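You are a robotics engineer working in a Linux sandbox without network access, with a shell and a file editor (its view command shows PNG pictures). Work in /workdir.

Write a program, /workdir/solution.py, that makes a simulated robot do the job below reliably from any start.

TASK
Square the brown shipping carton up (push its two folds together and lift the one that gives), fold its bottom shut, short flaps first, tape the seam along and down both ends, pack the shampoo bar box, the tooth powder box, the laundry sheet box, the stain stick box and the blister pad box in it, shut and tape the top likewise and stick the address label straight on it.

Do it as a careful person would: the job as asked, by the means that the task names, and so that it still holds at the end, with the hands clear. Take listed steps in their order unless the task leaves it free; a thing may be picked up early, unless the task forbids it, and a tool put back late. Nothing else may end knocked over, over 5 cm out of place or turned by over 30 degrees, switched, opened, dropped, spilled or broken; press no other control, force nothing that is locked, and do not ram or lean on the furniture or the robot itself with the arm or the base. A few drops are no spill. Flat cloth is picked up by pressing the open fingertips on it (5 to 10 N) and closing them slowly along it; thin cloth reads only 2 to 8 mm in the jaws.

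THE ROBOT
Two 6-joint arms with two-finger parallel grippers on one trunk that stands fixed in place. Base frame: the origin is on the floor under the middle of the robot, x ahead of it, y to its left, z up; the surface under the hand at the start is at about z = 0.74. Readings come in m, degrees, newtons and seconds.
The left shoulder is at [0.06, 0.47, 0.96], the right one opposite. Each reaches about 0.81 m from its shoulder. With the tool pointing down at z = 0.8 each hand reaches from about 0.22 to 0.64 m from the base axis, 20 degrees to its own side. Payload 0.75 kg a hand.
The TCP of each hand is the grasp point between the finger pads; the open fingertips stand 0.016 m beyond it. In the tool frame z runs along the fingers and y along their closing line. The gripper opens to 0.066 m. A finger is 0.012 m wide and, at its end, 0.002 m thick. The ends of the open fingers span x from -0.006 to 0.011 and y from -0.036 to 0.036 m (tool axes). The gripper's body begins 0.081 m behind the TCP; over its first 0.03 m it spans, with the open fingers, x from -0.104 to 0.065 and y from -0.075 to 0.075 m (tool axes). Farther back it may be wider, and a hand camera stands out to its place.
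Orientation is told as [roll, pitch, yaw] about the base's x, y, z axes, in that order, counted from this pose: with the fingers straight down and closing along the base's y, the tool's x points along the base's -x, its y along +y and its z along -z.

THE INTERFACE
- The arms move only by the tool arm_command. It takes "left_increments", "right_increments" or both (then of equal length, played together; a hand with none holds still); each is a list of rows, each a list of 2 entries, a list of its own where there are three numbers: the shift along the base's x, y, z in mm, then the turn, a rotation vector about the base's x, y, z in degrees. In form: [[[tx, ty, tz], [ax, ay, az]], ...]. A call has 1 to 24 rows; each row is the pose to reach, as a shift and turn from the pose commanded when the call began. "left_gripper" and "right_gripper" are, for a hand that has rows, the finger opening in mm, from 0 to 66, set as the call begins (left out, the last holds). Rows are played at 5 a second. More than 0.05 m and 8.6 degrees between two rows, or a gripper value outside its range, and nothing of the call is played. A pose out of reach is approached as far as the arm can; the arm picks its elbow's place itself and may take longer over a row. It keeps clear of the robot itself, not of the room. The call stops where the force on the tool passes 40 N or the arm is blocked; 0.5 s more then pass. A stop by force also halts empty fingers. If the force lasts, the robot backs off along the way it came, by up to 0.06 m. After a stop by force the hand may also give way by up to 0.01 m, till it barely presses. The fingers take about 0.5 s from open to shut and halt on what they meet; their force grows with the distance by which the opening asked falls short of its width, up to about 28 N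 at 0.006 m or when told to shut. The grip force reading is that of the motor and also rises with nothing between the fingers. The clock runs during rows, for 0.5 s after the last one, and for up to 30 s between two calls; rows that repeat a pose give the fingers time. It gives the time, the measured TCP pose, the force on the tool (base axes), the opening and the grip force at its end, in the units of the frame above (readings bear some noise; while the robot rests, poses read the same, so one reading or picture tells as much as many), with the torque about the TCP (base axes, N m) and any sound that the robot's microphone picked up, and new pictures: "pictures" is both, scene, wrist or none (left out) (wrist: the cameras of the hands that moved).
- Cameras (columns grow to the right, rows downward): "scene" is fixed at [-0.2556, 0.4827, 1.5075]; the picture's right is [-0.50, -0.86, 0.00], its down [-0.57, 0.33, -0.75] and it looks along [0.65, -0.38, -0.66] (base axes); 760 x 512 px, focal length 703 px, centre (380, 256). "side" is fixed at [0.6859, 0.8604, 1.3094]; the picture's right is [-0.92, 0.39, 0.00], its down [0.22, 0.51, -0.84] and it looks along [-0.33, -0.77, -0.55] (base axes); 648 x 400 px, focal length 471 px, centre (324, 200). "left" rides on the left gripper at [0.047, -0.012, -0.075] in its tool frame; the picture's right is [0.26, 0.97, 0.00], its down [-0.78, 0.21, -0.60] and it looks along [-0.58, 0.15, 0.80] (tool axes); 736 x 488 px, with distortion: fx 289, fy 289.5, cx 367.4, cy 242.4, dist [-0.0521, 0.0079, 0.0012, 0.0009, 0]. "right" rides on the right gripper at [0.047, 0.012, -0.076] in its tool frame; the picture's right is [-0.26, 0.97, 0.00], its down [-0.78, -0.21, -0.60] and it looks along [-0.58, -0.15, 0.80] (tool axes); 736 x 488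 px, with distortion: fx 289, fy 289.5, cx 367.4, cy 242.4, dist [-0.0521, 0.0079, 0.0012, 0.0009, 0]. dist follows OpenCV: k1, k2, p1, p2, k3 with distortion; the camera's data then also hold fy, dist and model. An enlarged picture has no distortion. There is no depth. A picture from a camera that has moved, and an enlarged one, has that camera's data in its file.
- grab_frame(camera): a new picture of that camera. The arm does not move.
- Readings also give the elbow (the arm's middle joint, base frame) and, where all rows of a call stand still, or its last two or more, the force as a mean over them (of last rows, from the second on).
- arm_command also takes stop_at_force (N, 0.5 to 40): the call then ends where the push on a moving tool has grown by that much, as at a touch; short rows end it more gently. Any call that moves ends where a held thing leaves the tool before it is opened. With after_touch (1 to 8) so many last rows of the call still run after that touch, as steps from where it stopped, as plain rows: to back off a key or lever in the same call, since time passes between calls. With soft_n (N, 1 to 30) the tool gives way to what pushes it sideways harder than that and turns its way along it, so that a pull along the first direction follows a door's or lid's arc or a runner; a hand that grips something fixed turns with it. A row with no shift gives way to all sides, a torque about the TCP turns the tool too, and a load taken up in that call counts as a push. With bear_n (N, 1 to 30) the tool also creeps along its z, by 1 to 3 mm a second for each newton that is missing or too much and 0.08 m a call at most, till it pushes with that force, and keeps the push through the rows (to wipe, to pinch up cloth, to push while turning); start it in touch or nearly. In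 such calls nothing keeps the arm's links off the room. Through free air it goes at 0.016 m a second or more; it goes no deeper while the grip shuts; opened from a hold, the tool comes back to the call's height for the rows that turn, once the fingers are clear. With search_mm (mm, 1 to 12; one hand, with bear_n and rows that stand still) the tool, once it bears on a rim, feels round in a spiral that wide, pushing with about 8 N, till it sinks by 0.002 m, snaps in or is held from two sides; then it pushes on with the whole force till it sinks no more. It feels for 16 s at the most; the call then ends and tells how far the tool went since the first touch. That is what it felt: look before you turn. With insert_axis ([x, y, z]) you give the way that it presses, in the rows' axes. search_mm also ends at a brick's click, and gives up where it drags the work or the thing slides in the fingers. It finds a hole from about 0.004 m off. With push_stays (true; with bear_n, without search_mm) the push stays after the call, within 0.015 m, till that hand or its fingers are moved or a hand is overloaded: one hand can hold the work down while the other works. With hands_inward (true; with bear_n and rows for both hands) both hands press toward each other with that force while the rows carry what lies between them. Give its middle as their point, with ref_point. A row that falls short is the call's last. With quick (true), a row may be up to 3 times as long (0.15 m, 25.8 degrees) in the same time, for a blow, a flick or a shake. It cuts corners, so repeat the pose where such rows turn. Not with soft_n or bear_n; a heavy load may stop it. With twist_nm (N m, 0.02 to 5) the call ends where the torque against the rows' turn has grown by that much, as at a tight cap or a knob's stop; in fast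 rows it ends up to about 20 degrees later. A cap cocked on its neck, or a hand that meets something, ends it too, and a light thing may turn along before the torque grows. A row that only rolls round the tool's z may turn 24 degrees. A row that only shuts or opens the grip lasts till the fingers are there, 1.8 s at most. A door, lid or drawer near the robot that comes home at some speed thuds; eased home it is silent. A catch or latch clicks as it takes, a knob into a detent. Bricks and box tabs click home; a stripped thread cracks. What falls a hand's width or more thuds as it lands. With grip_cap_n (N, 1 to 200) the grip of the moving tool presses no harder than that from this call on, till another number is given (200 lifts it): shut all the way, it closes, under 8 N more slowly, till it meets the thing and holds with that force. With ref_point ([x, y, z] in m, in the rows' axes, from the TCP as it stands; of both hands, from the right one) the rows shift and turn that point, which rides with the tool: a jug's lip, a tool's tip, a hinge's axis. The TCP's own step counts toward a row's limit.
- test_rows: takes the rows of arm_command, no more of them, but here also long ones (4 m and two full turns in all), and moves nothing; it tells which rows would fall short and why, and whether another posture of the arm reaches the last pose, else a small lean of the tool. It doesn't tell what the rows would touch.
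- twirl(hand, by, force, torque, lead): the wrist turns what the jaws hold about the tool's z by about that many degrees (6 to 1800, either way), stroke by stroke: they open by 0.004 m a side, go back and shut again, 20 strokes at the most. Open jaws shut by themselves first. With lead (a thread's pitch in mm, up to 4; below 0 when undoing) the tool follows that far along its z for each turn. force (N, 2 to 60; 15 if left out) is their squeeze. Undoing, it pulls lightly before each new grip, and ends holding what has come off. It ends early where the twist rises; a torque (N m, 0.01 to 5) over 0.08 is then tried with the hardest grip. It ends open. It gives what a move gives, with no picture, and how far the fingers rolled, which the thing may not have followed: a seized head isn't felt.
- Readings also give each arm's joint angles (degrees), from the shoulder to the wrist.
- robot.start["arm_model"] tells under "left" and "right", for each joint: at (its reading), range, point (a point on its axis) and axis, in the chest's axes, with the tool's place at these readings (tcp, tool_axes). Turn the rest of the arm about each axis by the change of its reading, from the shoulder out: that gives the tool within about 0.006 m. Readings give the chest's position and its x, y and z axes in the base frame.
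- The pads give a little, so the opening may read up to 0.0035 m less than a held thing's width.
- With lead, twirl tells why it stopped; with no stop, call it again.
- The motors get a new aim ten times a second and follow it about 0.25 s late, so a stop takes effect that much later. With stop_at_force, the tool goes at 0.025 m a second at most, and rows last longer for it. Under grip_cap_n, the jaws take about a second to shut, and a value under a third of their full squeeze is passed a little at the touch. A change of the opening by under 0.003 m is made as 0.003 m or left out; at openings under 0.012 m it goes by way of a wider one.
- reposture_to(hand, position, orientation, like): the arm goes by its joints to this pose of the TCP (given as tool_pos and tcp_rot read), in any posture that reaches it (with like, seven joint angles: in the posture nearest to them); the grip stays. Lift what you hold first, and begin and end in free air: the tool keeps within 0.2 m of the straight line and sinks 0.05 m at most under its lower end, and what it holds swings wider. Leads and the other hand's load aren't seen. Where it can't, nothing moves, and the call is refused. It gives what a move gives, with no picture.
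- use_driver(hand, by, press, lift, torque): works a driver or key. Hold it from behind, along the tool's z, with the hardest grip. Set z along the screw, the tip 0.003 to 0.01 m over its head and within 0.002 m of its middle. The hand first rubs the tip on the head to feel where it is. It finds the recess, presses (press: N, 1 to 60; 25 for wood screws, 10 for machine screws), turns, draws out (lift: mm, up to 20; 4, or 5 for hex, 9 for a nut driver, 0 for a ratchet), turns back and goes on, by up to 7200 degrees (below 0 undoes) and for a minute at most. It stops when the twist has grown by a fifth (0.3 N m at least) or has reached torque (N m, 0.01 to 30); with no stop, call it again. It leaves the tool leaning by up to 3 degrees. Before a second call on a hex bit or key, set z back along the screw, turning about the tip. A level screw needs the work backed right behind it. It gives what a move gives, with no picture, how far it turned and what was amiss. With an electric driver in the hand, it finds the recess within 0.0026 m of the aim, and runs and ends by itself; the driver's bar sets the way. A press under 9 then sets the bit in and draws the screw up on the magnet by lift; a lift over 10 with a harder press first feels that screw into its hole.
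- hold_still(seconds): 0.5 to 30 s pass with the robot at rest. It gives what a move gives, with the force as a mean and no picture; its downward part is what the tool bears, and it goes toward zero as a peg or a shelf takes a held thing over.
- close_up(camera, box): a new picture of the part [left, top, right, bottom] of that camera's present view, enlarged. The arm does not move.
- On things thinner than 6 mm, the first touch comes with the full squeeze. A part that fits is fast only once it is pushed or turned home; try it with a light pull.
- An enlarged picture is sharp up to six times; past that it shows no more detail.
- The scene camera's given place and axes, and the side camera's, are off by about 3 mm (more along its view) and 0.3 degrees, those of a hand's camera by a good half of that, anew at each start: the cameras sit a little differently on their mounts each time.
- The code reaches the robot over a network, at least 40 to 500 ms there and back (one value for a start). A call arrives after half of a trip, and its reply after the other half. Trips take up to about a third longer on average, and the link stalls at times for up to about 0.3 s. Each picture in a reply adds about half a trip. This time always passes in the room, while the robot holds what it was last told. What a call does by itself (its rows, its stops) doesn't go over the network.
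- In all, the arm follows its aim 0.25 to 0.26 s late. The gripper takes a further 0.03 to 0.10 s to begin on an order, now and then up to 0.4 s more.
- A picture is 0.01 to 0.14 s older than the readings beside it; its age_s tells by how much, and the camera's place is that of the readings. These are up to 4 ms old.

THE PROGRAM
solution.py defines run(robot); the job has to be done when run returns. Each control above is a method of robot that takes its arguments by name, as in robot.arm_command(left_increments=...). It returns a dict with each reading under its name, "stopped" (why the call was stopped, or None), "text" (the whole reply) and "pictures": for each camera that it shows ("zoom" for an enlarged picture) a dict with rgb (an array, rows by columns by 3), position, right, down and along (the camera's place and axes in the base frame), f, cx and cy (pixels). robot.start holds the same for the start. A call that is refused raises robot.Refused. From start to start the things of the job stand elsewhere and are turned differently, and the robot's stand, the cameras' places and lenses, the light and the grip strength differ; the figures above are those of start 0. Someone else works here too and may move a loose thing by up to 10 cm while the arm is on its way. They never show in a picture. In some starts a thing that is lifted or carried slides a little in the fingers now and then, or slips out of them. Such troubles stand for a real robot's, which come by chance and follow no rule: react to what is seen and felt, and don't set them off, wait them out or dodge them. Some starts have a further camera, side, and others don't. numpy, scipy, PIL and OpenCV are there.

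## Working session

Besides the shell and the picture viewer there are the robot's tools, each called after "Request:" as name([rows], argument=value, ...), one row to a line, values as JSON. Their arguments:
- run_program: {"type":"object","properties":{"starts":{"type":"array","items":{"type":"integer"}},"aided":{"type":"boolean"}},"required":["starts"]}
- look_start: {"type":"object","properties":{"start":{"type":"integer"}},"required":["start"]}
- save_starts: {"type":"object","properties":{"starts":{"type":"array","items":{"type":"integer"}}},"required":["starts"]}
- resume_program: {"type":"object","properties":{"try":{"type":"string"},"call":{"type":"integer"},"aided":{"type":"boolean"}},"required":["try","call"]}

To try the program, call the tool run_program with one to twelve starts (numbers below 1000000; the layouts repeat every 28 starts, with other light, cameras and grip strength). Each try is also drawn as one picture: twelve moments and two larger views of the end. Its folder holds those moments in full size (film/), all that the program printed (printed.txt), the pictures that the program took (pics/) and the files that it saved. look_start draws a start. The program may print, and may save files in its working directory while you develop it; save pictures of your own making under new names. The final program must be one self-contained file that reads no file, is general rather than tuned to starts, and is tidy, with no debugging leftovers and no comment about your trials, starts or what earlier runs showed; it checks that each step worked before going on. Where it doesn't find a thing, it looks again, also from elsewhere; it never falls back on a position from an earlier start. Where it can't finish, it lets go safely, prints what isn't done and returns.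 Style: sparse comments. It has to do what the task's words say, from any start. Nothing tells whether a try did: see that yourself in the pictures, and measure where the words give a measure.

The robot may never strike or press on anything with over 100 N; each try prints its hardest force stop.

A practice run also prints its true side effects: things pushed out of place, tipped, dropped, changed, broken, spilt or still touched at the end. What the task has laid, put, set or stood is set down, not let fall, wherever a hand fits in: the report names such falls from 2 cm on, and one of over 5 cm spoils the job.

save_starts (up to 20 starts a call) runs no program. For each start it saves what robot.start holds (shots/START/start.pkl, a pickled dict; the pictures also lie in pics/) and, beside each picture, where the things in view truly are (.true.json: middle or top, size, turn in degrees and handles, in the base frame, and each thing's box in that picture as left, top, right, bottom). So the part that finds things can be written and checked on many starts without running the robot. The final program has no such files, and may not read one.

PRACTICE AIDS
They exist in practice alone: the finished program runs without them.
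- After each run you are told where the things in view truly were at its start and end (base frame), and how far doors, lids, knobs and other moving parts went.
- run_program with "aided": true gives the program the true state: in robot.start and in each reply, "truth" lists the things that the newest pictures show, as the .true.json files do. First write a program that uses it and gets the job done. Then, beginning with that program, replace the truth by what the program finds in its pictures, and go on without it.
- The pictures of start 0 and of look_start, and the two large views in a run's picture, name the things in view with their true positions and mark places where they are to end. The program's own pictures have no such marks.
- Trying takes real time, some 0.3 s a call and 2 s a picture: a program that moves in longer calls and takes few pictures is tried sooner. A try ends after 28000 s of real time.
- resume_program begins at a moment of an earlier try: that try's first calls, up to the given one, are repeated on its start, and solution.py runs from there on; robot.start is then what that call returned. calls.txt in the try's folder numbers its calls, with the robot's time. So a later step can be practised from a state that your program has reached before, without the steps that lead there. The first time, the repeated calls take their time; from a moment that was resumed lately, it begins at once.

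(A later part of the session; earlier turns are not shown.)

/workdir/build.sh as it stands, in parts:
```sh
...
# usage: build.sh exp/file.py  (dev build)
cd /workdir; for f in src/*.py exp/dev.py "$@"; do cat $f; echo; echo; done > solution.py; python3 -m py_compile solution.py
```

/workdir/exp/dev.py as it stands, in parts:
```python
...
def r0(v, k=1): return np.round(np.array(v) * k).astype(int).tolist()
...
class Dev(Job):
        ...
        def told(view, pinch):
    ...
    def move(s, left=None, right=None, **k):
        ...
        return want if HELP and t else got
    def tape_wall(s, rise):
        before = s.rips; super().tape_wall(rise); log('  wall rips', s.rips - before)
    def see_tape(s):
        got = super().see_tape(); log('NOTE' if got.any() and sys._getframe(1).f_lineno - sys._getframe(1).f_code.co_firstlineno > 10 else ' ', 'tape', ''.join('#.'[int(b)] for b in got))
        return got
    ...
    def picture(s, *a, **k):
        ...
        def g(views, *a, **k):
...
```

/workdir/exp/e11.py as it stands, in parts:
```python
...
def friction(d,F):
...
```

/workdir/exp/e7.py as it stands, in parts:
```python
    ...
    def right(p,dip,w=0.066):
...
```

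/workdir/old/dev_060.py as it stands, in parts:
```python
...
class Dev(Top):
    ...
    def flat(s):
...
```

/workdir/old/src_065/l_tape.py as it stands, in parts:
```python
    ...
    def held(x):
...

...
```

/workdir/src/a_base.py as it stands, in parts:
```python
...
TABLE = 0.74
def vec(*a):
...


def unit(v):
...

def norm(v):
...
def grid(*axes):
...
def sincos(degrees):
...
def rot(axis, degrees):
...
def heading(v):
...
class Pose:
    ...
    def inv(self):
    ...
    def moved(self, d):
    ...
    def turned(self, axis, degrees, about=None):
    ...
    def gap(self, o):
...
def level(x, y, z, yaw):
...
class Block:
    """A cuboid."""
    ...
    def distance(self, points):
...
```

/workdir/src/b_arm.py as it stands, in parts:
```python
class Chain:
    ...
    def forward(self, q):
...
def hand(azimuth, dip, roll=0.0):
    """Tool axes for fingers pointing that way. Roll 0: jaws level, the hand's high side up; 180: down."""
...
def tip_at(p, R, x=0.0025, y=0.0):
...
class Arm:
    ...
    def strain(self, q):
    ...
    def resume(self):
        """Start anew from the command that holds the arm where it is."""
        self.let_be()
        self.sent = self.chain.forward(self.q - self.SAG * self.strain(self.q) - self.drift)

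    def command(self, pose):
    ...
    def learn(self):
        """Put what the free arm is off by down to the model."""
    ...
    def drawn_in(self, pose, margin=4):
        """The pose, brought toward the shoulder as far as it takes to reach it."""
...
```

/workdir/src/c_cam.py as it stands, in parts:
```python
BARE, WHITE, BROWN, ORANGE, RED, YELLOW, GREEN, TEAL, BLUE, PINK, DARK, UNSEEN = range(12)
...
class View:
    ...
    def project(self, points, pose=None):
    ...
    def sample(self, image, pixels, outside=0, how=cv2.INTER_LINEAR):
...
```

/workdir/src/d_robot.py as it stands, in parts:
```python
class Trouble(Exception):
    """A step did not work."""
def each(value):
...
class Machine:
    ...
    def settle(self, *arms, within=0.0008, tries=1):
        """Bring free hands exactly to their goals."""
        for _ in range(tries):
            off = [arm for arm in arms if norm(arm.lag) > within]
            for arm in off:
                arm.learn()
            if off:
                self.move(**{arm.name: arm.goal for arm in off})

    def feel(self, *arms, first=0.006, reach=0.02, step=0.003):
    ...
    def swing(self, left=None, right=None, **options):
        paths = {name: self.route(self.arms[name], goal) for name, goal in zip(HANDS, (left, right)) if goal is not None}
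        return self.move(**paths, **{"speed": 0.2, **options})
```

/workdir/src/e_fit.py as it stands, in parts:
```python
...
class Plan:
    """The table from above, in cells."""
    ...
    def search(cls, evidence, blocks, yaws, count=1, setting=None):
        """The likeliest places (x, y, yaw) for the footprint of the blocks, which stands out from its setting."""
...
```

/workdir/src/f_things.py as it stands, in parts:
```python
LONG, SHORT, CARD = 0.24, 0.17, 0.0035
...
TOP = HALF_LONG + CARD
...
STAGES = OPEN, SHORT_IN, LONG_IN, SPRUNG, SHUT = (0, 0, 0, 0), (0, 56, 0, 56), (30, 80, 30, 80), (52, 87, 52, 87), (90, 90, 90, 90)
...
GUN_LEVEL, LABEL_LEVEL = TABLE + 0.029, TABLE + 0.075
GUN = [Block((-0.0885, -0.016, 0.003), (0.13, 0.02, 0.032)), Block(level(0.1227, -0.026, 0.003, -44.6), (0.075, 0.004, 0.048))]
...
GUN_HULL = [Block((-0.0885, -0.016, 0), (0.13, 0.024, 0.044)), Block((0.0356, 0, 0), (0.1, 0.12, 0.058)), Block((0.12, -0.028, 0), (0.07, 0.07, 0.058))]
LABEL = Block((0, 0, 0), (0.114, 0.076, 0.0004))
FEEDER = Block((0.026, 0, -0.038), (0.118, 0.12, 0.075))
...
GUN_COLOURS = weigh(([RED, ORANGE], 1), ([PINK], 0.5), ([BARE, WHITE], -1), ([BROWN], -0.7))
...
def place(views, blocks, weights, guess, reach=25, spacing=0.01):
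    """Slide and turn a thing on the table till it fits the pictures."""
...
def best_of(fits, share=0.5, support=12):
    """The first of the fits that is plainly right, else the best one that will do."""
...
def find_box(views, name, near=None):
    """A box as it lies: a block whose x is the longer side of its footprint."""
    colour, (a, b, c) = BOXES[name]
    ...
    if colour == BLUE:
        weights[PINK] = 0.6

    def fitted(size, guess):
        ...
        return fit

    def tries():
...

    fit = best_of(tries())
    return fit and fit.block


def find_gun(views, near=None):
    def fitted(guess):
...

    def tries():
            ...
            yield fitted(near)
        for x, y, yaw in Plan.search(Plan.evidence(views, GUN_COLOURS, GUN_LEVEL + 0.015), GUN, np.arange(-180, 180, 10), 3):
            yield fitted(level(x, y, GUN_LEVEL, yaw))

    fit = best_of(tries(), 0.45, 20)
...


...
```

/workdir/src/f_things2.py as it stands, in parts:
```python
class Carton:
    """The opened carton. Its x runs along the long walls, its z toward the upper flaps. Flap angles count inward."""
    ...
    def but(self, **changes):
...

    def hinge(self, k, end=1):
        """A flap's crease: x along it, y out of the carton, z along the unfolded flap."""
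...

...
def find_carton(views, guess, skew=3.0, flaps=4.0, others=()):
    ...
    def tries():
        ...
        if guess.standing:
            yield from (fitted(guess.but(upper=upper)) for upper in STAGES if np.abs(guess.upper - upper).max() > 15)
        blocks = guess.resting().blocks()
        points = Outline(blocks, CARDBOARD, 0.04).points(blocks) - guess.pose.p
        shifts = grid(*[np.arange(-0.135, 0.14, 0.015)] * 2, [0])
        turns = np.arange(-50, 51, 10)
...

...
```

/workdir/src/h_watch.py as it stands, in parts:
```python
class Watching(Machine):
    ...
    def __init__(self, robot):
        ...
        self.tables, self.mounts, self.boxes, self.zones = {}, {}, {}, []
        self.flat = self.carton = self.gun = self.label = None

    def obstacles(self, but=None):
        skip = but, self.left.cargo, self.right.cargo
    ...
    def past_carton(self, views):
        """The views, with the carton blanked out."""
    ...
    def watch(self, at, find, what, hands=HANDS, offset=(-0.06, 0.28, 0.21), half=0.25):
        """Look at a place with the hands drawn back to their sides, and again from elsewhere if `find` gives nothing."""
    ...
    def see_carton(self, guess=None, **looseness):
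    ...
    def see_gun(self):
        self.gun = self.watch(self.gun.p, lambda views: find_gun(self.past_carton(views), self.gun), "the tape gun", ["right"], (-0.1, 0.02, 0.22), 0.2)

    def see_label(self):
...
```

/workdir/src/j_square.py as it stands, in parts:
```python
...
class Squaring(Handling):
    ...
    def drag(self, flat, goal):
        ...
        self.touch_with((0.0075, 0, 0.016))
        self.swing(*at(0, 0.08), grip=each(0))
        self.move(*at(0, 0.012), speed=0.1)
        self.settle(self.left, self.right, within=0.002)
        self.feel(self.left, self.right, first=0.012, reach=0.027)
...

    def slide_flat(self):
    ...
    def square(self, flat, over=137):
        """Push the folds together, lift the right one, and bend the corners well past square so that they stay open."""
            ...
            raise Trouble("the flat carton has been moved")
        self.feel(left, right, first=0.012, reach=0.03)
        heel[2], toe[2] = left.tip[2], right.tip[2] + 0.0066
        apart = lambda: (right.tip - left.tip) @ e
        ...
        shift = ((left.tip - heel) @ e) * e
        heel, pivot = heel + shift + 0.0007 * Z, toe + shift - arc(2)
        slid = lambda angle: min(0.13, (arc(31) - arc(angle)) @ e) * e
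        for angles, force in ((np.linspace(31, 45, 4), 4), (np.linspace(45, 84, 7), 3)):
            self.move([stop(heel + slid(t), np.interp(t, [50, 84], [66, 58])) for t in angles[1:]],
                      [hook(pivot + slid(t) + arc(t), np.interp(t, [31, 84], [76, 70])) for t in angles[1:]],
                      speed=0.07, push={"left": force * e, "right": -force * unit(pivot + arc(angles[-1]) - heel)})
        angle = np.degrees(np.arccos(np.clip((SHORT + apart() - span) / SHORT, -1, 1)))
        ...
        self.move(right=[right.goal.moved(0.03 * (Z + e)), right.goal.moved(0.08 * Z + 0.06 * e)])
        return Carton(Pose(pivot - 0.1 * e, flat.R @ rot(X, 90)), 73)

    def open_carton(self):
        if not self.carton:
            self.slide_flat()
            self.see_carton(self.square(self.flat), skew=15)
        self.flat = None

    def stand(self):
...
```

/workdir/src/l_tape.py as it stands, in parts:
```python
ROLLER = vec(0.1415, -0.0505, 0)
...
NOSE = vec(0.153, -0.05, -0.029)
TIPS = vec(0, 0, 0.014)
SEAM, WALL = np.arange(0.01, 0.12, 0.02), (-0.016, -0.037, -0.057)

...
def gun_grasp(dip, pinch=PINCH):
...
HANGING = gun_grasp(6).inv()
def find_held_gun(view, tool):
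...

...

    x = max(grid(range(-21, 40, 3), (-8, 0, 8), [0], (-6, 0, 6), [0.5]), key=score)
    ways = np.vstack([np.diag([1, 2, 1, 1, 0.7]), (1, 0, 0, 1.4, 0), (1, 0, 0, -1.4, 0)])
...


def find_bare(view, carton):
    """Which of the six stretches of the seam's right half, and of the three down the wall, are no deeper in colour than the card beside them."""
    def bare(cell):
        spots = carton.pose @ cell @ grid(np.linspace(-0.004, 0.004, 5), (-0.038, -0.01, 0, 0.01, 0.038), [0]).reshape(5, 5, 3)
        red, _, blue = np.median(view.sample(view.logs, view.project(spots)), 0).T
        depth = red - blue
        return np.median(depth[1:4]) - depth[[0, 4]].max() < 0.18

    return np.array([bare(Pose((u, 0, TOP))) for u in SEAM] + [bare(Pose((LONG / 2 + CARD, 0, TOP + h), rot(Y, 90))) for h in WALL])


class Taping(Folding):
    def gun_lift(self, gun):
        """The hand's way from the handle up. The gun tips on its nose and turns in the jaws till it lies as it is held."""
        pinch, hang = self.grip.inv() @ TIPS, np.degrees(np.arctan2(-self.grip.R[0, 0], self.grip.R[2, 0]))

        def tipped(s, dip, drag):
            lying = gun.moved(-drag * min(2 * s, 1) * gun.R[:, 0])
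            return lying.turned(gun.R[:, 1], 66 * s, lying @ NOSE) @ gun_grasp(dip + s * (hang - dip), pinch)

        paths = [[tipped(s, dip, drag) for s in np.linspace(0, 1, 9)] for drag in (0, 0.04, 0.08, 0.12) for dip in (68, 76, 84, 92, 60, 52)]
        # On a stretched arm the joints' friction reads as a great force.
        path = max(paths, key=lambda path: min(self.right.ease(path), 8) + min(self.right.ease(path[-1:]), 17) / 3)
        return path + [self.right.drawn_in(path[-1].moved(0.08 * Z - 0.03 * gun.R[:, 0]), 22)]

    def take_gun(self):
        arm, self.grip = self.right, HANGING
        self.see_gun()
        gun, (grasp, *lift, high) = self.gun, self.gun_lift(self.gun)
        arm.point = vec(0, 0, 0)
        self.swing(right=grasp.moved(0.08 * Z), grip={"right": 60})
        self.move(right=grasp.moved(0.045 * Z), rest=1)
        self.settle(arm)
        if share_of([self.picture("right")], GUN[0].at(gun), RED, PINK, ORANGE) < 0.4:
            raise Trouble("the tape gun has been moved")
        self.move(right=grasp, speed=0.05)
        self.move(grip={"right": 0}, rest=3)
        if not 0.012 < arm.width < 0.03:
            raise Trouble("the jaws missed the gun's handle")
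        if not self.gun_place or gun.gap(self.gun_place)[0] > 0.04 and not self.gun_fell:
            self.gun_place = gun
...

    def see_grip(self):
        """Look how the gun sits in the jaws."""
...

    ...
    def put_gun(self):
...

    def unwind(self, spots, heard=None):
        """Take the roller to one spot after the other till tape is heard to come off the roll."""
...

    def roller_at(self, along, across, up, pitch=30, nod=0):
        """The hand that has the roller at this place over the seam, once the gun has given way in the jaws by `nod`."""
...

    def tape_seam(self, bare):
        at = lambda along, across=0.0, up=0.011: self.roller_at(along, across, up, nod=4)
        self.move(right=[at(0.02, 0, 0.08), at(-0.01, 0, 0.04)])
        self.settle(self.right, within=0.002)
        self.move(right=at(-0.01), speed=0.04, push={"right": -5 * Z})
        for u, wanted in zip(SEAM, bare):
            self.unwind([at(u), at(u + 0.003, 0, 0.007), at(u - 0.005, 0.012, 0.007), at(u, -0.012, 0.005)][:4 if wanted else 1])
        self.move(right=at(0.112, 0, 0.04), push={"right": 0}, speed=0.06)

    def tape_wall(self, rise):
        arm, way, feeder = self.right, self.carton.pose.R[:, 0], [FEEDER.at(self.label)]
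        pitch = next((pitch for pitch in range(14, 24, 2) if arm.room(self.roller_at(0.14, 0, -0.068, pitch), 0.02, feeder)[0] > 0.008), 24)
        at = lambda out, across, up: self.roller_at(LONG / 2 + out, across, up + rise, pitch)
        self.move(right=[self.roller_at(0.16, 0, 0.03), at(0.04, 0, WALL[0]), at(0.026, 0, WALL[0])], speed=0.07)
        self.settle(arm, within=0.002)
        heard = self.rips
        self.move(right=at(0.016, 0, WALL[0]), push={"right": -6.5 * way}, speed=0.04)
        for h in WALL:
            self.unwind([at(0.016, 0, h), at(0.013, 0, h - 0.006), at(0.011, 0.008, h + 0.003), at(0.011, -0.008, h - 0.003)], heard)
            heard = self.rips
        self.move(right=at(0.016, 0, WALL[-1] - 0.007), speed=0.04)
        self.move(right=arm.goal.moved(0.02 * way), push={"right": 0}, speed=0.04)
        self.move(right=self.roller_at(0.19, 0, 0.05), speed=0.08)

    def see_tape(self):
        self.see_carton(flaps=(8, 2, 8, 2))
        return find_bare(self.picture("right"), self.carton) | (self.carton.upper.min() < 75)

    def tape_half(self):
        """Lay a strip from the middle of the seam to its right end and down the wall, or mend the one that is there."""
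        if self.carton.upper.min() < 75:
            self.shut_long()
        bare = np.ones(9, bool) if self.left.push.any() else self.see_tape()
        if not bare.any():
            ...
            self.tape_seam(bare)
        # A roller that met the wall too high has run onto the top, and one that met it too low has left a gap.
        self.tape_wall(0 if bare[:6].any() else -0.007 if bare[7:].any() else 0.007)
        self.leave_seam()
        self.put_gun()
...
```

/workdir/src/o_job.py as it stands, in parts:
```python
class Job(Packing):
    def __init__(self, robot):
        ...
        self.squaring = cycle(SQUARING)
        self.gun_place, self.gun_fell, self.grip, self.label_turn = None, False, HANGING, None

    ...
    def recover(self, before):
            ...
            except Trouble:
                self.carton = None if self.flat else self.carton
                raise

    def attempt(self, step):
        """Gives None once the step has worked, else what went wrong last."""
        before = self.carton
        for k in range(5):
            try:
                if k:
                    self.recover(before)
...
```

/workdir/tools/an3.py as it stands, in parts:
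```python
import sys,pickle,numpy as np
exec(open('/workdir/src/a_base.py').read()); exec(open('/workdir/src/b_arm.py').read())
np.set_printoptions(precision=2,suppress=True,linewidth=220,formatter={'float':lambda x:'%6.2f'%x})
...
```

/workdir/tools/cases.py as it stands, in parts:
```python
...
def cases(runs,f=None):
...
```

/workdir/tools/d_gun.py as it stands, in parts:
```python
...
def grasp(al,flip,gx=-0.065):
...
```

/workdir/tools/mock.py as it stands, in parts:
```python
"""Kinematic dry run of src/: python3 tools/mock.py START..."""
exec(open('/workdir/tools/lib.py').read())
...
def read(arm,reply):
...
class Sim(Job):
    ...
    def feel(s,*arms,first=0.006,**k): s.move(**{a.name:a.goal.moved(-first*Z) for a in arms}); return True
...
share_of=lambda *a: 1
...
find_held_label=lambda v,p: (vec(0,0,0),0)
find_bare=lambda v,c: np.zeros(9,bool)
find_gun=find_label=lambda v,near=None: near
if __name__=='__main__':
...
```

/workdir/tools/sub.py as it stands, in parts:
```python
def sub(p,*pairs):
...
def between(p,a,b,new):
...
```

```bash
cd /workdir && python - <<'E'
exec(open('tools/sub.py').read())
# --- arm: re-zero after a stop
sub('src/b_arm.py',
'''        self.sent = self.chain.forward(self.q - self.SAG * self.strain(self.q) - self.drift)
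''','''        self.sent, self.unsure = self.chain.forward(self.q - self.SAG * self.strain(self.q) - self.drift), True

    def make_sure(self):
        """That command is known only to within the joints' friction. The first free move shows the rest."""
        if self.unsure:
            meant = self.chain.forward(self.aim)
            self.sent, self.unsure = Pose(self.sent.p + self.told.p - meant.p, self.told.R @ meant.R.T @ self.sent.R), False
''')
sub('src/d_robot.py',
'''            for arm in off:
                arm.learn()
''','''            for arm in off:
                if norm(arm.lag) > 0.018:
                    raise Trouble(f"something is in the {arm.name} hand's way")
                arm.learn()
''',
'''        return self.move(**paths, **{"speed": 0.2, **options})''','''        self.move(**paths, **{"speed": 0.2, **options})
        for name in paths:
            self.arms[name].make_sure()''')
# --- perception
sub('src/f_things.py',
'''LABEL = Block(''','''# On its side as it belongs, on the other side, on its back, and upright.
GUN_RESTS = [Pose((0, 0, z), rot(Y, -pitch) @ rot(X, roll)) for roll, pitch, z in ((0, 0, 0), (180, 0, 0), (-90, 21, 0.019), (90, 7, 0.015))]
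LABEL = Block(''',
'''    fit = best_of(tries())
    return fit and fit.block
''','''    fit = best_of(tries())
    return fit and Block(fit.pose.turned(Z, 180 * bool(near and fit.pose.gap(near.pose)[1] > 90)), fit.block.size)
''',
'''def find_gun(views, near=None):''','''def find_gun(views, near=None, fell=False):''',
'''        for x, y, yaw in Plan.search(Plan.evidence(views, GUN_COLOURS, GUN_LEVEL + 0.015), GUN, np.arange(-180, 180, 10), 3):
            yield fitted(level(x, y, GUN_LEVEL, yaw))
''','''        for rest in GUN_RESTS[:None if fell else 1]:
            evidence = Plan.evidence(views, GUN_COLOURS, GUN_LEVEL + 0.015 + rest.p[2])
            for x, y, yaw in Plan.search(evidence, [b.at(rest) for b in GUN], np.arange(-180, 180, 10), 3):
                yield fitted(level(x, y, GUN_LEVEL, yaw) @ rest)
''')
sub('src/f_things2.py',
'''    def hinge(self, k, end=1):''','''    def opened(self, corner):
        """The carton at another angle, with the front wall where it is."""
        (sin, cos), (was_sin, was_cos) = sincos(corner), sincos(self.corner)
        return self.but(pose=self.pose @ Pose(SHORT / 2 * vec(cos - was_cos, sin - was_sin, 0)), corner=corner)

    def hinge(self, k, end=1):''',
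'''            yield from (fitted(guess.but(upper=upper)) for upper in STAGES if np.abs(guess.upper - upper).max() > 15)
''','''            yield from (fitted(guess.but(upper=upper)) for upper in STAGES if np.abs(guess.upper - upper).max() > 15)
        elif skew > 10:
            yield from (fitted(guess.opened(corner)) for corner in (5, 20, 45, 70))
''')
sub('src/h_watch.py',
'''        self.flat = self.carton = self.gun = self.label = None
''','''        self.flat = self.carton = self.gun = self.label = None
        self.gun_fell = False
''',
'''        self.gun = self.watch(self.gun.p, lambda views: find_gun(self.past_carton(views), self.gun), "the tape gun", ["right"], (-0.1, 0.02, 0.22), 0.2)
''','''        find = lambda views: find_gun(self.past_carton(views), self.gun, self.gun_fell)
        self.gun = self.watch(self.gun.p, find, "the tape gun", ["right"], (-0.1, 0.02, 0.22), 0.2)
''')
# --- squaring
sub('src/j_square.py',
'''        self.swing(*at(0, 0.08), grip=each(0))
        self.move(*at(0, 0.012), speed=0.1)
''','''        self.swing(*at(0, 0.2 if self.carton else 0.08), grip=each(0))
        self.move(*at(0, 0.012), speed=0.1)
        self.carton = None
''',
'''        self.feel(left, right, first=0.012, reach=0.03)
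''','''        self.carton = Carton(flat @ Pose((0, 0, CARD), rot(X, 90)), 0).opened(20)
        self.feel(left, right, first=0.012, reach=0.03)
''',
'''        heel, pivot = heel + shift + 0.0007 * Z, toe + shift - arc(2)
        slid = lambda angle: min(0.13, (arc(31) - arc(angle)) @ e) * e
        for angles, force in ((np.linspace(31, 45, 4), 4), (np.linspace(45, 84, 7), 3)):
            self.move([stop(heel + slid(t), np.interp(t, [50, 84], [66, 58])) for t in angles[1:]],
                      [hook(pivot + slid(t) + arc(t), np.interp(t, [31, 84], [76, 70])) for t in angles[1:]],
''','''        heel, pivot = heel + shift, toe + shift - arc(2)
        slid = lambda angle: min(0.13, (arc(31) - arc(angle)) @ e) * e
        # The left fingertip would jam on the table, so it rises with the wall.
        lifted = lambda angle: np.interp(angle, [31, 50, 84], [0.002, 0.004, 0.006]) * Z
        self.move(stop(heel + lifted(31)), push={"left": 6.5 * e})
        for angles, force in ((np.linspace(31, 45, 4), 4), (np.linspace(45, 84, 7), 3)):
            self.move([stop(heel + slid(t) + lifted(t), np.interp(t, [50, 84], [66, 58])) for t in angles[1:]],
                      [hook(pivot + slid(t) + arc(t), np.interp(t, [31, 84], [76, 70])) for t in angles[1:]],
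''',
'''        return Carton(Pose(pivot - 0.1 * e, flat.R @ rot(X, 90)), 73)
''','''        self.see_carton(Carton(Pose(pivot - 0.1 * e, flat.R @ rot(X, 90)), 73), skew=15)
''',
'''        if not self.carton:
            self.slide_flat()
            self.see_carton(self.square(self.flat), skew=15)
        self.flat = None
''','''        """A carton that an earlier attempt has left ajar is pressed flat again first."""
        if self.carton and self.carton.corner < 60:
            self.flat = level(*self.carton.opened(0).pose.p[:2], TABLE, self.carton.yaw)
            if self.carton.corner > 4:
                self.drag(self.flat, self.berth)
            self.carton = None
        if not self.carton:
            self.slide_flat()
            self.square(self.flat)
        if self.carton.corner < 60:
            raise Trouble("the carton springs shut")
        self.flat = None
''')
# --- taping
between('src/l_tape.py','def find_bare(','    def see_grip(self):','''def find_bare(view, carton):
    """Which of the six stretches of the seam's right half, and whether any of the wall below, are no deeper in colour than the card beside them."""
    def depth(spot):
        spots = carton.pose @ spot @ grid((-0.001, 0, 0.001), (-0.038, -0.01, 0, 0.01, 0.038), [0]).reshape(3, 5, 3)
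        red, _, blue = np.median(view.sample(view.logs, view.project(spots)), 0).T
        return np.median((red - blue)[1:4]) - (red - blue)[[0, 4]].max()

    wall = [depth(Pose((LONG / 2 + CARD, 0, TOP - h), rot(Y, 90))) for h in np.arange(0.012, 0.057, 0.002)]
    return np.array([depth(Pose((u, 0, TOP))) < 0.18 for u in SEAM] + [min(wall) < max(0.18, 0.5 * np.percentile(wall, 75))])


class Taping(Folding):
    def gun_room(self, gun):
        points = gun @ np.vstack([b.pose @ (grid(*[np.linspace(-0.5, 0.5, 5)] * 3) * b.size) for b in GUN_HULL])
        return min(b.distance(points).min() for b in [*self.obstacles("gun"), LABEL.at(self.label)])

    def gun_lift(self, gun):
        """The hand's way from the handle up. The gun is drawn back, tips on its nose and turns in the jaws till it lies as it is held."""
        arm, blocks, side = self.right, self.obstacles("gun"), np.sign(gun.R[2, 2])
        pinch, hang = self.grip.inv() @ TIPS, np.degrees(np.arctan2(-self.grip.R[0, 0], self.grip.R[2, 0]))

        def tipped(s, drag):
            lying = gun.moved(min(2 * s, 1) * drag)
            return lying.turned(gun.R[:, 1], side * (72 - hang) * s, lying @ (NOSE * (1, 1, side)))

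        def options():
            for drag in [far * way for far in np.arange(0, 0.21, 0.04) for way in (-gun.R[:, 0], unit((arm.chain.shoulder - gun.p) * (1, 1, 0)))]:
                room = min(0.025, *(self.gun_room(tipped(s, drag)) for s in (0.5, 0.75, 1)))
                for dip in (68, 76, 84, 92, 60, 52):
                    path = [tipped(s, drag) @ gun_grasp(side * (dip + s * (hang - dip)), pinch) for s in np.linspace(0, 1, 9)]
                    gaps, margins = np.transpose([arm.room(pose, 0.03, blocks) for pose in path[::2]])
                    # On a stretched arm the joints' friction reads as a great force.
                    yield min(*margins, 8) + min(margins[-1], 20) / 3 + 200 * (room + min(*gaps, 0.01)) - 8 * norm(drag), path

        path = max(options(), key=lambda option: option[0])[1]
        return path + [arm.drawn_in(path[-1].moved(0.08 * Z - 0.03 * gun.R[:, 0]), 22)]

    def topple_gun(self):
        """Push a gun that stands on edge over onto its side."""
        way = -self.gun.R[:, 2]
        spot = (self.gun @ vec(0.0356, 0.012, 0)) * (1, 1, 0) + (TABLE + 0.08) * Z
        at = lambda far, up=0.0: tip_at(spot + far * way + up * Z, hand(heading(spot - self.right.chain.shoulder), 80))
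        self.swing(right=at(-0.055, 0.07), grip={"right": 0})
        self.move(right=[at(-0.055), at(0.025), at(0.025, 0.07)], speed=0.06)
        self.see_gun()
        if abs(self.gun.R[2, 2]) < 0.9:
            raise Trouble("the tape gun stands on edge")

    def take_gun(self):
        arm, self.grip = self.right, HANGING
        self.see_gun()
        if abs(self.gun.R[2, 2]) < 0.9:
            self.topple_gun()
        gun, (grasp, *lift, high) = self.gun, self.gun_lift(self.gun)
        arm.point = vec(0, 0, 0)
        self.swing(right=grasp.moved(0.08 * Z), grip={"right": 60})
        self.move(right=grasp.moved(0.045 * Z), rest=1)
        self.settle(arm)
        if share_of([self.picture("right")], GUN[0].at(gun), RED, PINK, ORANGE) < 0.4:
            raise Trouble("the tape gun has been moved")
        self.move(right=grasp, speed=0.05)
        self.move(grip={"right": 0}, rest=3)
        if not 0.012 < arm.width < 0.03:
            raise Trouble("the jaws missed the gun's handle")
        if not self.gun_place or gun.gap(self.gun_place)[0] > 0.045 and not self.gun_fell:
            # It goes back where it lay, give or take a finger's width for room.
            places = [gun.moved(d) for d in grid(*[(0, -0.012, 0.012)] * 2, [0])]
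            self.gun_place = max(places, key=lambda place: min(self.gun_room(place), 0.025) - 0.1 * place.gap(gun)[0])
        arm.load, arm.point, arm.cargo = [(-1.8 * Z, vec(0, 0, 0))], self.grip @ ROLLER, "gun"
        self.move(right=lift, speed=0.08)
        arm.load = [(-3.4 * Z, self.grip @ vec(0.02, 0, 0))]
        self.move(right=high, speed=0.1)
        if gun.R[2, 2] < 0:
            self.swing(right=high.turned(high.R[:, 2], 180), turn=25)

''')
between('src/l_tape.py','    def unwind(self','    def roller_at(','')
between('src/l_tape.py','    def tape_seam(','    def see_tape(','''    def tape_seam(self, bare):
        at = lambda along, across=0.0, up=0.011: self.roller_at(along, across, up, nod=4)
        self.move(right=[at(0.02, 0, 0.08), at(-0.01, 0, 0.04)])
        self.settle(self.right, within=0.002)
        self.move(right=at(-0.01), speed=0.04, push={"right": -5 * Z})
        for u, wanted in zip(SEAM, bare):
            heard = self.rips
            for pose in (at(u), at(u + 0.003, 0, 0.007), at(u - 0.005, 0.012, 0.007), at(u, -0.012, 0.005)):
                self.move(right=pose, speed=0.04)
                if self.rips > heard or not wanted:
                    break
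        self.move(right=at(0.112, 0, 0.04), push={"right": 0}, speed=0.06)

    def tape_wall(self, heights):
        """Press the roller on the wall and take it from height to height. The flatter the gun, the less the push levers the jaws open."""
        arm, way, feeder, out = self.right, self.carton.pose.R[:, 0], [FEEDER.at(self.label)], 0.016

        def at(out, up):
            clear = lambda pitch: min(arm.room(self.roller_at(along, 0, up, pitch), 0.02, feeder)[0] for along in (0.125, 0.16)) > 0.008
            return self.roller_at(LONG / 2 + out, 0, up, next(filter(clear, range(-2, 24, 2)), 24))

        self.move(right=[self.roller_at(0.17, 0, 0.03, 20), at(0.04, heights[0]), at(0.028, heights[0])], speed=0.07)
        self.settle(arm, within=0.002)
        for h in (heights[0], *heights):
            self.move(right=at(out, h), push={"right": -7 * way}, speed=0.04)
            out = np.clip(out - arm.lag @ way, -0.004, 0.024)
        self.move(right=at(0.04, heights[-1]), push={"right": 0}, speed=0.05)
        self.move(right=self.roller_at(0.19, 0, 0.05), speed=0.08)

''')
sub('src/l_tape.py',
'''SEAM, WALL = np.arange(0.01, 0.12, 0.02), (-0.016, -0.037, -0.057)''','''SEAM = np.arange(0.01, 0.12, 0.02)''',
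'''grid(range(-21, 40, 3), (-8, 0, 8)''','''grid(range(-33, 40, 3), (-8, 0, 8)''',
'''np.ones(9, bool)''','''np.ones(7, bool)''',
'''        # A roller that met the wall too high has run onto the top, and one that met it too low has left a gap.
        self.tape_wall(0 if bare[:6].any() else -0.007 if bare[7:].any() else 0.007)
''','''        if bare[6]:  # A gap on the wall is mended from below up over the edge, which leaves out no height.
            self.tape_wall(np.linspace(-0.014, -0.058, 5) if bare[:6].any() else np.linspace(-0.058, 0.02, 7))
''')
sub('src/o_job.py',
'''        self.gun_place, self.gun_fell, self.grip, self.label_turn = None, False, HANGING, None''','''        self.gun_place, self.grip, self.label_turn = None, HANGING, None''',
'''                self.carton = None if self.flat else self.carton
                raise
''','''                self.carton = None if self.flat else self.carton
                raise
        if self.gun_fell:
            self.see_gun()
            if np.any(np.array(self.gun.gap(self.gun_place)) > (0.02, 10)):
                self.take_gun()
                self.put_gun()
            self.gun_fell = False
''')
sub('exp/dev.py','''    def tape_wall(s, rise):
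        before = s.rips; super().tape_wall(rise)''','''    def tape_wall(s, rise):
        before = s.rips; super().tape_wall(rise)''')
sub('tools/mock.py','np.zeros(9,bool)','np.zeros(7,bool)','find_gun=find_label=lambda v,near=None: near','find_gun=find_label=lambda v,near=None,fell=0: near')
E
cat > /tmp/t4.py <<'E'
__name__='x'; exec(open('/workdir/tools/cases.py').read())
for s in ('470874','175041','54817'):
    for c in cases([(68,s)],'find_gun'):
        if c['step']<8: continue
        V=c['views'](); t0=time.time(); g=find_gun(V,c['a'][0],True)
        print(c['tag'],g and '%s/%.0f z=%s'%(r0(g.p,1000),g.yaw,r0(g.R[2],10)),'%.1fs'%(time.time()-t0))
E
python /tmp/t4.py
```

```text
068/470874#23 s8 [386, -229, 769]/9 z=[0, 0, 10] 0.1s
068/470874#30 s10 [368, -282, 788]/27 z=[4, -9, 0] 2.4s
068/470874#31 s10 [365, -279, 788]/28 z=[4, -9, 0] 2.6s
068/470874#32 s10 [367, -282, 788]/28 z=[4, -9, 0] 3.1s
068/470874#35 s10 [379, -272, 788]/28 z=[4, -9, 0] 2.9s
068/470874#36 s10 [378, -270, 788]/29 z=[4, -9, 0] 2.9s
068/470874#37 s10 [380, -274, 788]/27 z=[4, -9, 0] 2.3s
068/470874#40 s10 [379, -272, 788]/28 z=[4, -9, 0] 2.3s
068/470874#41 s10 [378, -269, 788]/29 z=[4, -9, 0] 3.2s
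068/470874#42 s10 [380, -274, 788]/27 z=[4, -9, 0] 2.9s
068/470874#45 s10 [379, -272, 788]/28 z=[4, -9, 0] 3.1s
068/470874#46 s10 [378, -270, 788]/29 z=[4, -9, 0] 2.6s
068/470874#47 s10 [380, -274, 788]/27 z=[4, -9, 0] 2.6s
068/470874#50 s10 [379, -272, 788]/28 z=[4, -9, 0] 2.1s
068/470874#51 s10 [378, -270, 788]/29 z=[4, -9, 0] 2.0s
068/470874#52 s10 [381, -274, 788]/27 z=[4, -9, 0] 2.0s
068/175041#51 s8 [456, -538, 769]/11 z=[0, 0, 10] 1.8s
068/175041#57 s8 [463, -538, 769]/13 z=[0, 0, 10] 1.8s
068/175041#63 s8 [385, -534, 788]/4 z=[4, -9, 0] 1.8s
068/175041#64 s8 [384, -532, 788]/4 z=[4, -9, 0] 1.8s
068/175041#65 s8 [385, -534, 788]/3 z=[4, -9, 0] 1.8s
068/175041#68 s8 [385, -534, 788]/4 z=[4, -9, 0] 2.0s
068/175041#69 s8 None 2.0s
068/175041#70 s8 [385, -535, 788]/3 z=[4, -9, 0] 2.0s
068/54817#22 s8 [522, -177, 769]/6 z=[0, 0, 10] 1.7s
068/54817#28 s8 [520, -176, 769]/5 z=[0, 0, 10] 1.7s
068/54817#34 s8 [521, -177, 769]/5 z=[0, 0, 10] 1.9s
068/54817#37 s8 [494, -218, 769]/14 z=[0, 0, 10] 2.0s
068/54817#43 s8 [519, -176, 769]/6 z=[0, 0, 10] 2.0s
```

```bash
cd /workdir; ls; wc -l src/*.py; cat build.sh; cat exp/until.py
```

```text
__pycache__
build.sh
exp
old
pics
runs
shots
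solution.py
src
start0
tools
view
   130 src/a_base.py
   190 src/b_arm.py
    91 src/c_cam.py
   121 src/d_robot.py
   142 src/e_fit.py
   153 src/f_things.py
    71 src/f_things2.py
    68 src/g_calib.py
   134 src/h_watch.py
   175 src/i_boxes.py
   166 src/j_square.py
    82 src/k_fold.py
   210 src/l_tape.py
    68 src/m_turn.py
   159 src/n_pack.py
    90 src/o_job.py
  2050 total
#!/bin/bash
# usage: build.sh exp/file.py  (dev build)
cd /workdir; for f in src/*.py exp/dev.py "$@"; do cat $f; echo; echo; done > solution.py; python3 -m py_compile solution.py
UNTIL = 3
```

```bash
cd /workdir; cat src/l_tape.py
```

```text
ROLLER = vec(0.1415, -0.0505, 0)
PINCH = vec(-0.072, -0.019, -0.002)
NOSE = vec(0.153, -0.05, -0.029)
TIPS = vec(0, 0, 0.014)
SEAM = np.arange(0.01, 0.12, 0.02)


def gun_at(roller, azimuth, pitch):
    """The gun upright, its roller at that place, drawn toward the azimuth with its handle raised by the pitch."""
    way = toward(azimuth)
    side = np.cross(Z, way)
    R = rot(side, 90 - pitch) @ np.column_stack([-Z, -way, side])
    return Pose(roller - R @ ROLLER, R)


def gun_grasp(dip, pinch=PINCH):
    R = aim(toward(0, dip), Y)
    return Pose(pinch - R @ TIPS, R)


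# Lifted, the gun turns about the fingertips till it hangs nearly in line with the fingers.
HANGING = gun_grasp(6).inv()


def find_held_gun(view, tool):
    """The gun's pose in the hand, from where the hand's camera has the handle's rounded butt and the top of the roll."""
    ball = np.array([unit(d) for d in grid(*[(-1, 0, 1)] * 3)])
    handle = (Block((-0.0875, -0.0174, 0), (0.118, 0.011, 0.025)).corners()[:, None] + 0.005 * ball).reshape(-1, 3)
    roll = np.array([vec(0.0356, 0.012, z) + 0.0478 * toward(a) for a in range(30, 151, 15) for z in (-0.024, 0.024)])
    red, orange = (cv2.resize(weights[view.colours], None, fx=1 / 3, fy=1 / 3, interpolation=cv2.INTER_AREA) for weights in (
        weigh((range(DARK), -1), ([RED], 1), ([PINK], 0.5), ([DARK], -0.1)), weigh((range(DARK), -1), ([ORANGE], 1), ([BROWN], 0.5), ([RED, PINK], 0))))
    red *= 30 / (np.sum(red > 0) + 100)
    held = lambda x: gun_grasp(x[0]).inv() @ Pose(x[1:4] / 1000).turned(Z, x[4], PINCH)

    def score(x):
        mask = np.zeros(red.shape, np.uint8)
        for k, points in ((1, roll), (2, handle)):
            cv2.fillConvexPoly(mask, cv2.convexHull(((view.project(tool @ held(x) @ points) - 1) * 16 / 3).astype(np.int32)), k, shift=4)
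        return red[mask == 2].sum() + orange[mask == 1].sum() / 50 - 0.5 * np.sum(((x - (14, 0, 0, 0, 0.5)) / (20, 7, 1.5, 5, 1)) ** 2)

    x = max(grid(range(-33, 40, 3), (-8, 0, 8), [0], (-6, 0, 6), [0.5]), key=score)
    ways = np.vstack([np.diag([1, 2, 1, 1, 0.7]), (1, 0, 0, 1.4, 0), (1, 0, 0, -1.4, 0)])
    for step in np.repeat((2, 1, 0.5), 5):
        x = max([x, *(x + step * ways), *(x - step * ways)], key=score)
    return held(x) if score(x) > 8 else None


def find_bare(view, carton):
    """Which of the six stretches of the seam's right half, and whether any of the wall below, are no deeper in colour than the card beside them."""
    def depth(spot):
        spots = carton.pose @ spot @ grid((-0.001, 0, 0.001), (-0.038, -0.01, 0, 0.01, 0.038), [0]).reshape(3, 5, 3)
        red, _, blue = np.median(view.sample(view.logs, view.project(spots)), 0).T
        return np.median((red - blue)[1:4]) - (red - blue)[[0, 4]].max()

    wall = [depth(Pose((LONG / 2 + CARD, 0, TOP - h), rot(Y, 90))) for h in np.arange(0.012, 0.057, 0.002)]
    return np.array([depth(Pose((u, 0, TOP))) < 0.18 for u in SEAM] + [min(wall) < max(0.18, 0.5 * np.percentile(wall, 75))])


class Taping(Folding):
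    def gun_room(self, gun):
        points = gun @ np.vstack([b.pose @ (grid(*[np.linspace(-0.5, 0.5, 5)] * 3) * b.size) for b in GUN_HULL])
        return min(b.distance(points).min() for b in [*self.obstacles("gun"), LABEL.at(self.label)])

    def gun_lift(self, gun):
        """The hand's way from the handle up. The gun is drawn back, tips on its nose and turns in the jaws till it lies as it is held."""
        arm, blocks, side = self.right, self.obstacles("gun"), np.sign(gun.R[2, 2])
        pinch, hang = self.grip.inv() @ TIPS, np.degrees(np.arctan2(-self.grip.R[0, 0], self.grip.R[2, 0]))

        def tipped(s, drag):
            lying = gun.moved(min(2 * s, 1) * drag)
            return lying.turned(gun.R[:, 1], side * (72 - hang) * s, lying @ (NOSE * (1, 1, side)))

        def options():
            for drag in [far * way for far in np.arange(0, 0.21, 0.04) for way in (-gun.R[:, 0], unit((arm.chain.shoulder - gun.p) * (1, 1, 0)))]:
                room = min(0.025, *(self.gun_room(tipped(s, drag)) for s in (0.5, 0.75, 1)))
                for dip in (68, 76, 84, 92, 60, 52):
                    path = [tipped(s, drag) @ gun_grasp(side * (dip + s * (hang - dip)), pinch) for s in np.linspace(0, 1, 9)]
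                    gaps, margins = np.transpose([arm.room(pose, 0.03, blocks) for pose in path[::2]])
                    # On a stretched arm the joints' friction reads as a great force.
                    yield min(*margins, 8) + min(margins[-1], 20) / 3 + 200 * (room + min(*gaps, 0.01)) - 8 * norm(drag), path

        path = max(options(), key=lambda option: option[0])[1]
        return path + [arm.drawn_in(path[-1].moved(0.08 * Z - 0.03 * gun.R[:, 0]), 22)]

    def topple_gun(self):
        """Push a gun that stands on edge over onto its side."""
        way = -self.gun.R[:, 2]
        spot = (self.gun @ vec(0.0356, 0.012, 0)) * (1, 1, 0) + (TABLE + 0.08) * Z
        at = lambda far, up=0.0: tip_at(spot + far * way + up * Z, hand(heading(spot - self.right.chain.shoulder), 80))
        self.swing(right=at(-0.055, 0.07), grip={"right": 0})
        self.move(right=[at(-0.055), at(0.025), at(0.025, 0.07)], speed=0.06)
        self.see_gun()
        if abs(self.gun.R[2, 2]) < 0.9:
            raise Trouble("the tape gun stands on edge")

    def take_gun(self):
        arm, self.grip = self.right, HANGING
        self.see_gun()
        if abs(self.gun.R[2, 2]) < 0.9:
            self.topple_gun()
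        gun, (grasp, *lift, high) = self.gun, self.gun_lift(self.gun)
        arm.point = vec(0, 0, 0)
        self.swing(right=grasp.moved(0.08 * Z), grip={"right": 60})
        self.move(right=grasp.moved(0.045 * Z), rest=1)
        self.settle(arm)
        if share_of([self.picture("right")], GUN[0].at(gun), RED, PINK, ORANGE) < 0.4:
            raise Trouble("the tape gun has been moved")
        self.move(right=grasp, speed=0.05)
        self.move(grip={"right": 0}, rest=3)
        if not 0.012 < arm.width < 0.03:
            raise Trouble("the jaws missed the gun's handle")
        if not self.gun_place or gun.gap(self.gun_place)[0] > 0.045 and not self.gun_fell:
            # It goes back where it lay, give or take a finger's width for room.
            places = [gun.moved(d) for d in grid(*[(0, -0.012, 0.012)] * 2, [0])]
            self.gun_place = max(places, key=lambda place: min(self.gun_room(place), 0.025) - 0.1 * place.gap(gun)[0])
        arm.load, arm.point, arm.cargo = [(-1.8 * Z, vec(0, 0, 0))], self.grip @ ROLLER, "gun"
        self.move(right=lift, speed=0.08)
        arm.load = [(-3.4 * Z, self.grip @ vec(0.02, 0, 0))]
        self.move(right=high, speed=0.1)
        if gun.R[2, 2] < 0:
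            self.swing(right=high.turned(high.R[:, 2], 180), turn=25)

    def see_grip(self):
        """Look how the gun sits in the jaws."""
        arm = self.right
        self.move(right=arm.goal, rest=1)
        if arm.width < 0.012:
            raise Trouble("the tape gun slipped out")
        self.grip = find_held_gun(self.picture("right"), arm.pose) or self.grip

    def carry_gun(self, pose):
        """Turn the gun about its middle on the way, so that it sweeps little room."""
        middle = Pose(self.grip.p)
        start, end = self.right.goal @ middle, pose @ middle
        self.move(right=[start.blend(end, s).moved(0.04 * np.sin(np.pi * s) * Z) @ middle.inv() for s in np.linspace(0, 1, 13)[1:]])

    def put_gun(self):
        arm = self.right
        self.carry_gun(self.gun_lift(self.gun_place)[-1])
        self.see_grip()
        grasp, *lift, _ = self.gun_lift(self.gun_place)
        self.move(right=lift[-1].moved(0.015 * Z), speed=0.1)
        self.settle(arm, within=0.002)
        arm.load = [(-1.8 * Z, vec(0, 0, 0))]
        self.move(right=lift[-1].moved(-0.001 * Z), speed=0.03)
        self.move(right=[pose.moved(-0.001 * Z) for pose in lift[::-1]], speed=0.08)
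        arm.load = []
        self.move(right=grasp.moved(0.001 * Z), speed=0.04)
        self.move(grip={"right": 60}, rest=2)
        self.gun, self.gun_fell, arm.cargo = self.gun_place, False, None
        self.move(right=grasp.moved(0.08 * Z))

    def roller_at(self, along, across, up, pitch=30, nod=0):
        """The hand that has the roller at this place over the seam, once the gun has given way in the jaws by `nod`."""
        return gun_at(self.carton.pose @ vec(along, across, TOP + up), self.carton.yaw, pitch) @ (self.grip @ Pose((0, 0, 0)).turned(Z, nod, PINCH)).inv()

    def tape_seam(self, bare):
        at = lambda along, across=0.0, up=0.011: self.roller_at(along, across, up, nod=4)
        self.move(right=[at(0.02, 0, 0.08), at(-0.01, 0, 0.04)])
        self.settle(self.right, within=0.002)
        self.move(right=at(-0.01), speed=0.04, push={"right": -5 * Z})
        for u, wanted in zip(SEAM, bare):
            heard = self.rips
            for pose in (at(u), at(u + 0.003, 0, 0.007), at(u - 0.005, 0.012, 0.007), at(u, -0.012, 0.005)):
                self.move(right=pose, speed=0.04)
                if self.rips > heard or not wanted:
                    break
        self.move(right=at(0.112, 0, 0.04), push={"right": 0}, speed=0.06)

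    def tape_wall(self, heights):
        """Press the roller on the wall and take it from height to height. The flatter the gun, the less the push levers the jaws open."""
        arm, way, feeder, out = self.right, self.carton.pose.R[:, 0], [FEEDER.at(self.label)], 0.016

        def at(out, up):
            clear = lambda pitch: min(arm.room(self.roller_at(along, 0, up, pitch), 0.02, feeder)[0] for along in (0.125, 0.16)) > 0.008
            return self.roller_at(LONG / 2 + out, 0, up, next(filter(clear, range(-2, 24, 2)), 24))

        self.move(right=[self.roller_at(0.17, 0, 0.03, 20), at(0.04, heights[0]), at(0.028, heights[0])], speed=0.07)
        self.settle(arm, within=0.002)
        for h in (heights[0], *heights):
            self.move(right=at(out, h), push={"right": -7 * way}, speed=0.04)
            out = np.clip(out - arm.lag @ way, -0.004, 0.024)
        self.move(right=at(0.04, heights[-1]), push={"right": 0}, speed=0.05)
        self.move(right=self.roller_at(0.19, 0, 0.05), speed=0.08)

    def see_tape(self):
        self.see_carton(flaps=(8, 2, 8, 2))
        return find_bare(self.picture("right"), self.carton) | (self.carton.upper.min() < 75)

    def tape_half(self):
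        """Lay a strip from the middle of the seam to its right end and down the wall, or mend the one that is there."""
        if self.carton.upper.min() < 75:
            self.shut_long()
        bare = np.ones(7, bool) if self.left.push.any() else self.see_tape()
        if not bare.any():
            return
        if not self.left.push.any():
            self.hold_seam()
        self.take_gun()
        self.carry_gun(self.roller_at(0.08, 0, 0.09))
        self.see_grip()
        self.right.point = self.grip @ ROLLER
        if bare[:6].any():
            self.tape_seam(bare)
        if bare[6]:  # A gap on the wall is mended from below up over the edge, which leaves out no height.
            self.tape_wall(np.linspace(-0.014, -0.058, 5) if bare[:6].any() else np.linspace(-0.058, 0.02, 7))
        self.leave_seam()
        self.put_gun()
        if self.see_tape().any():
            raise Trouble("the tape has a gap")
```

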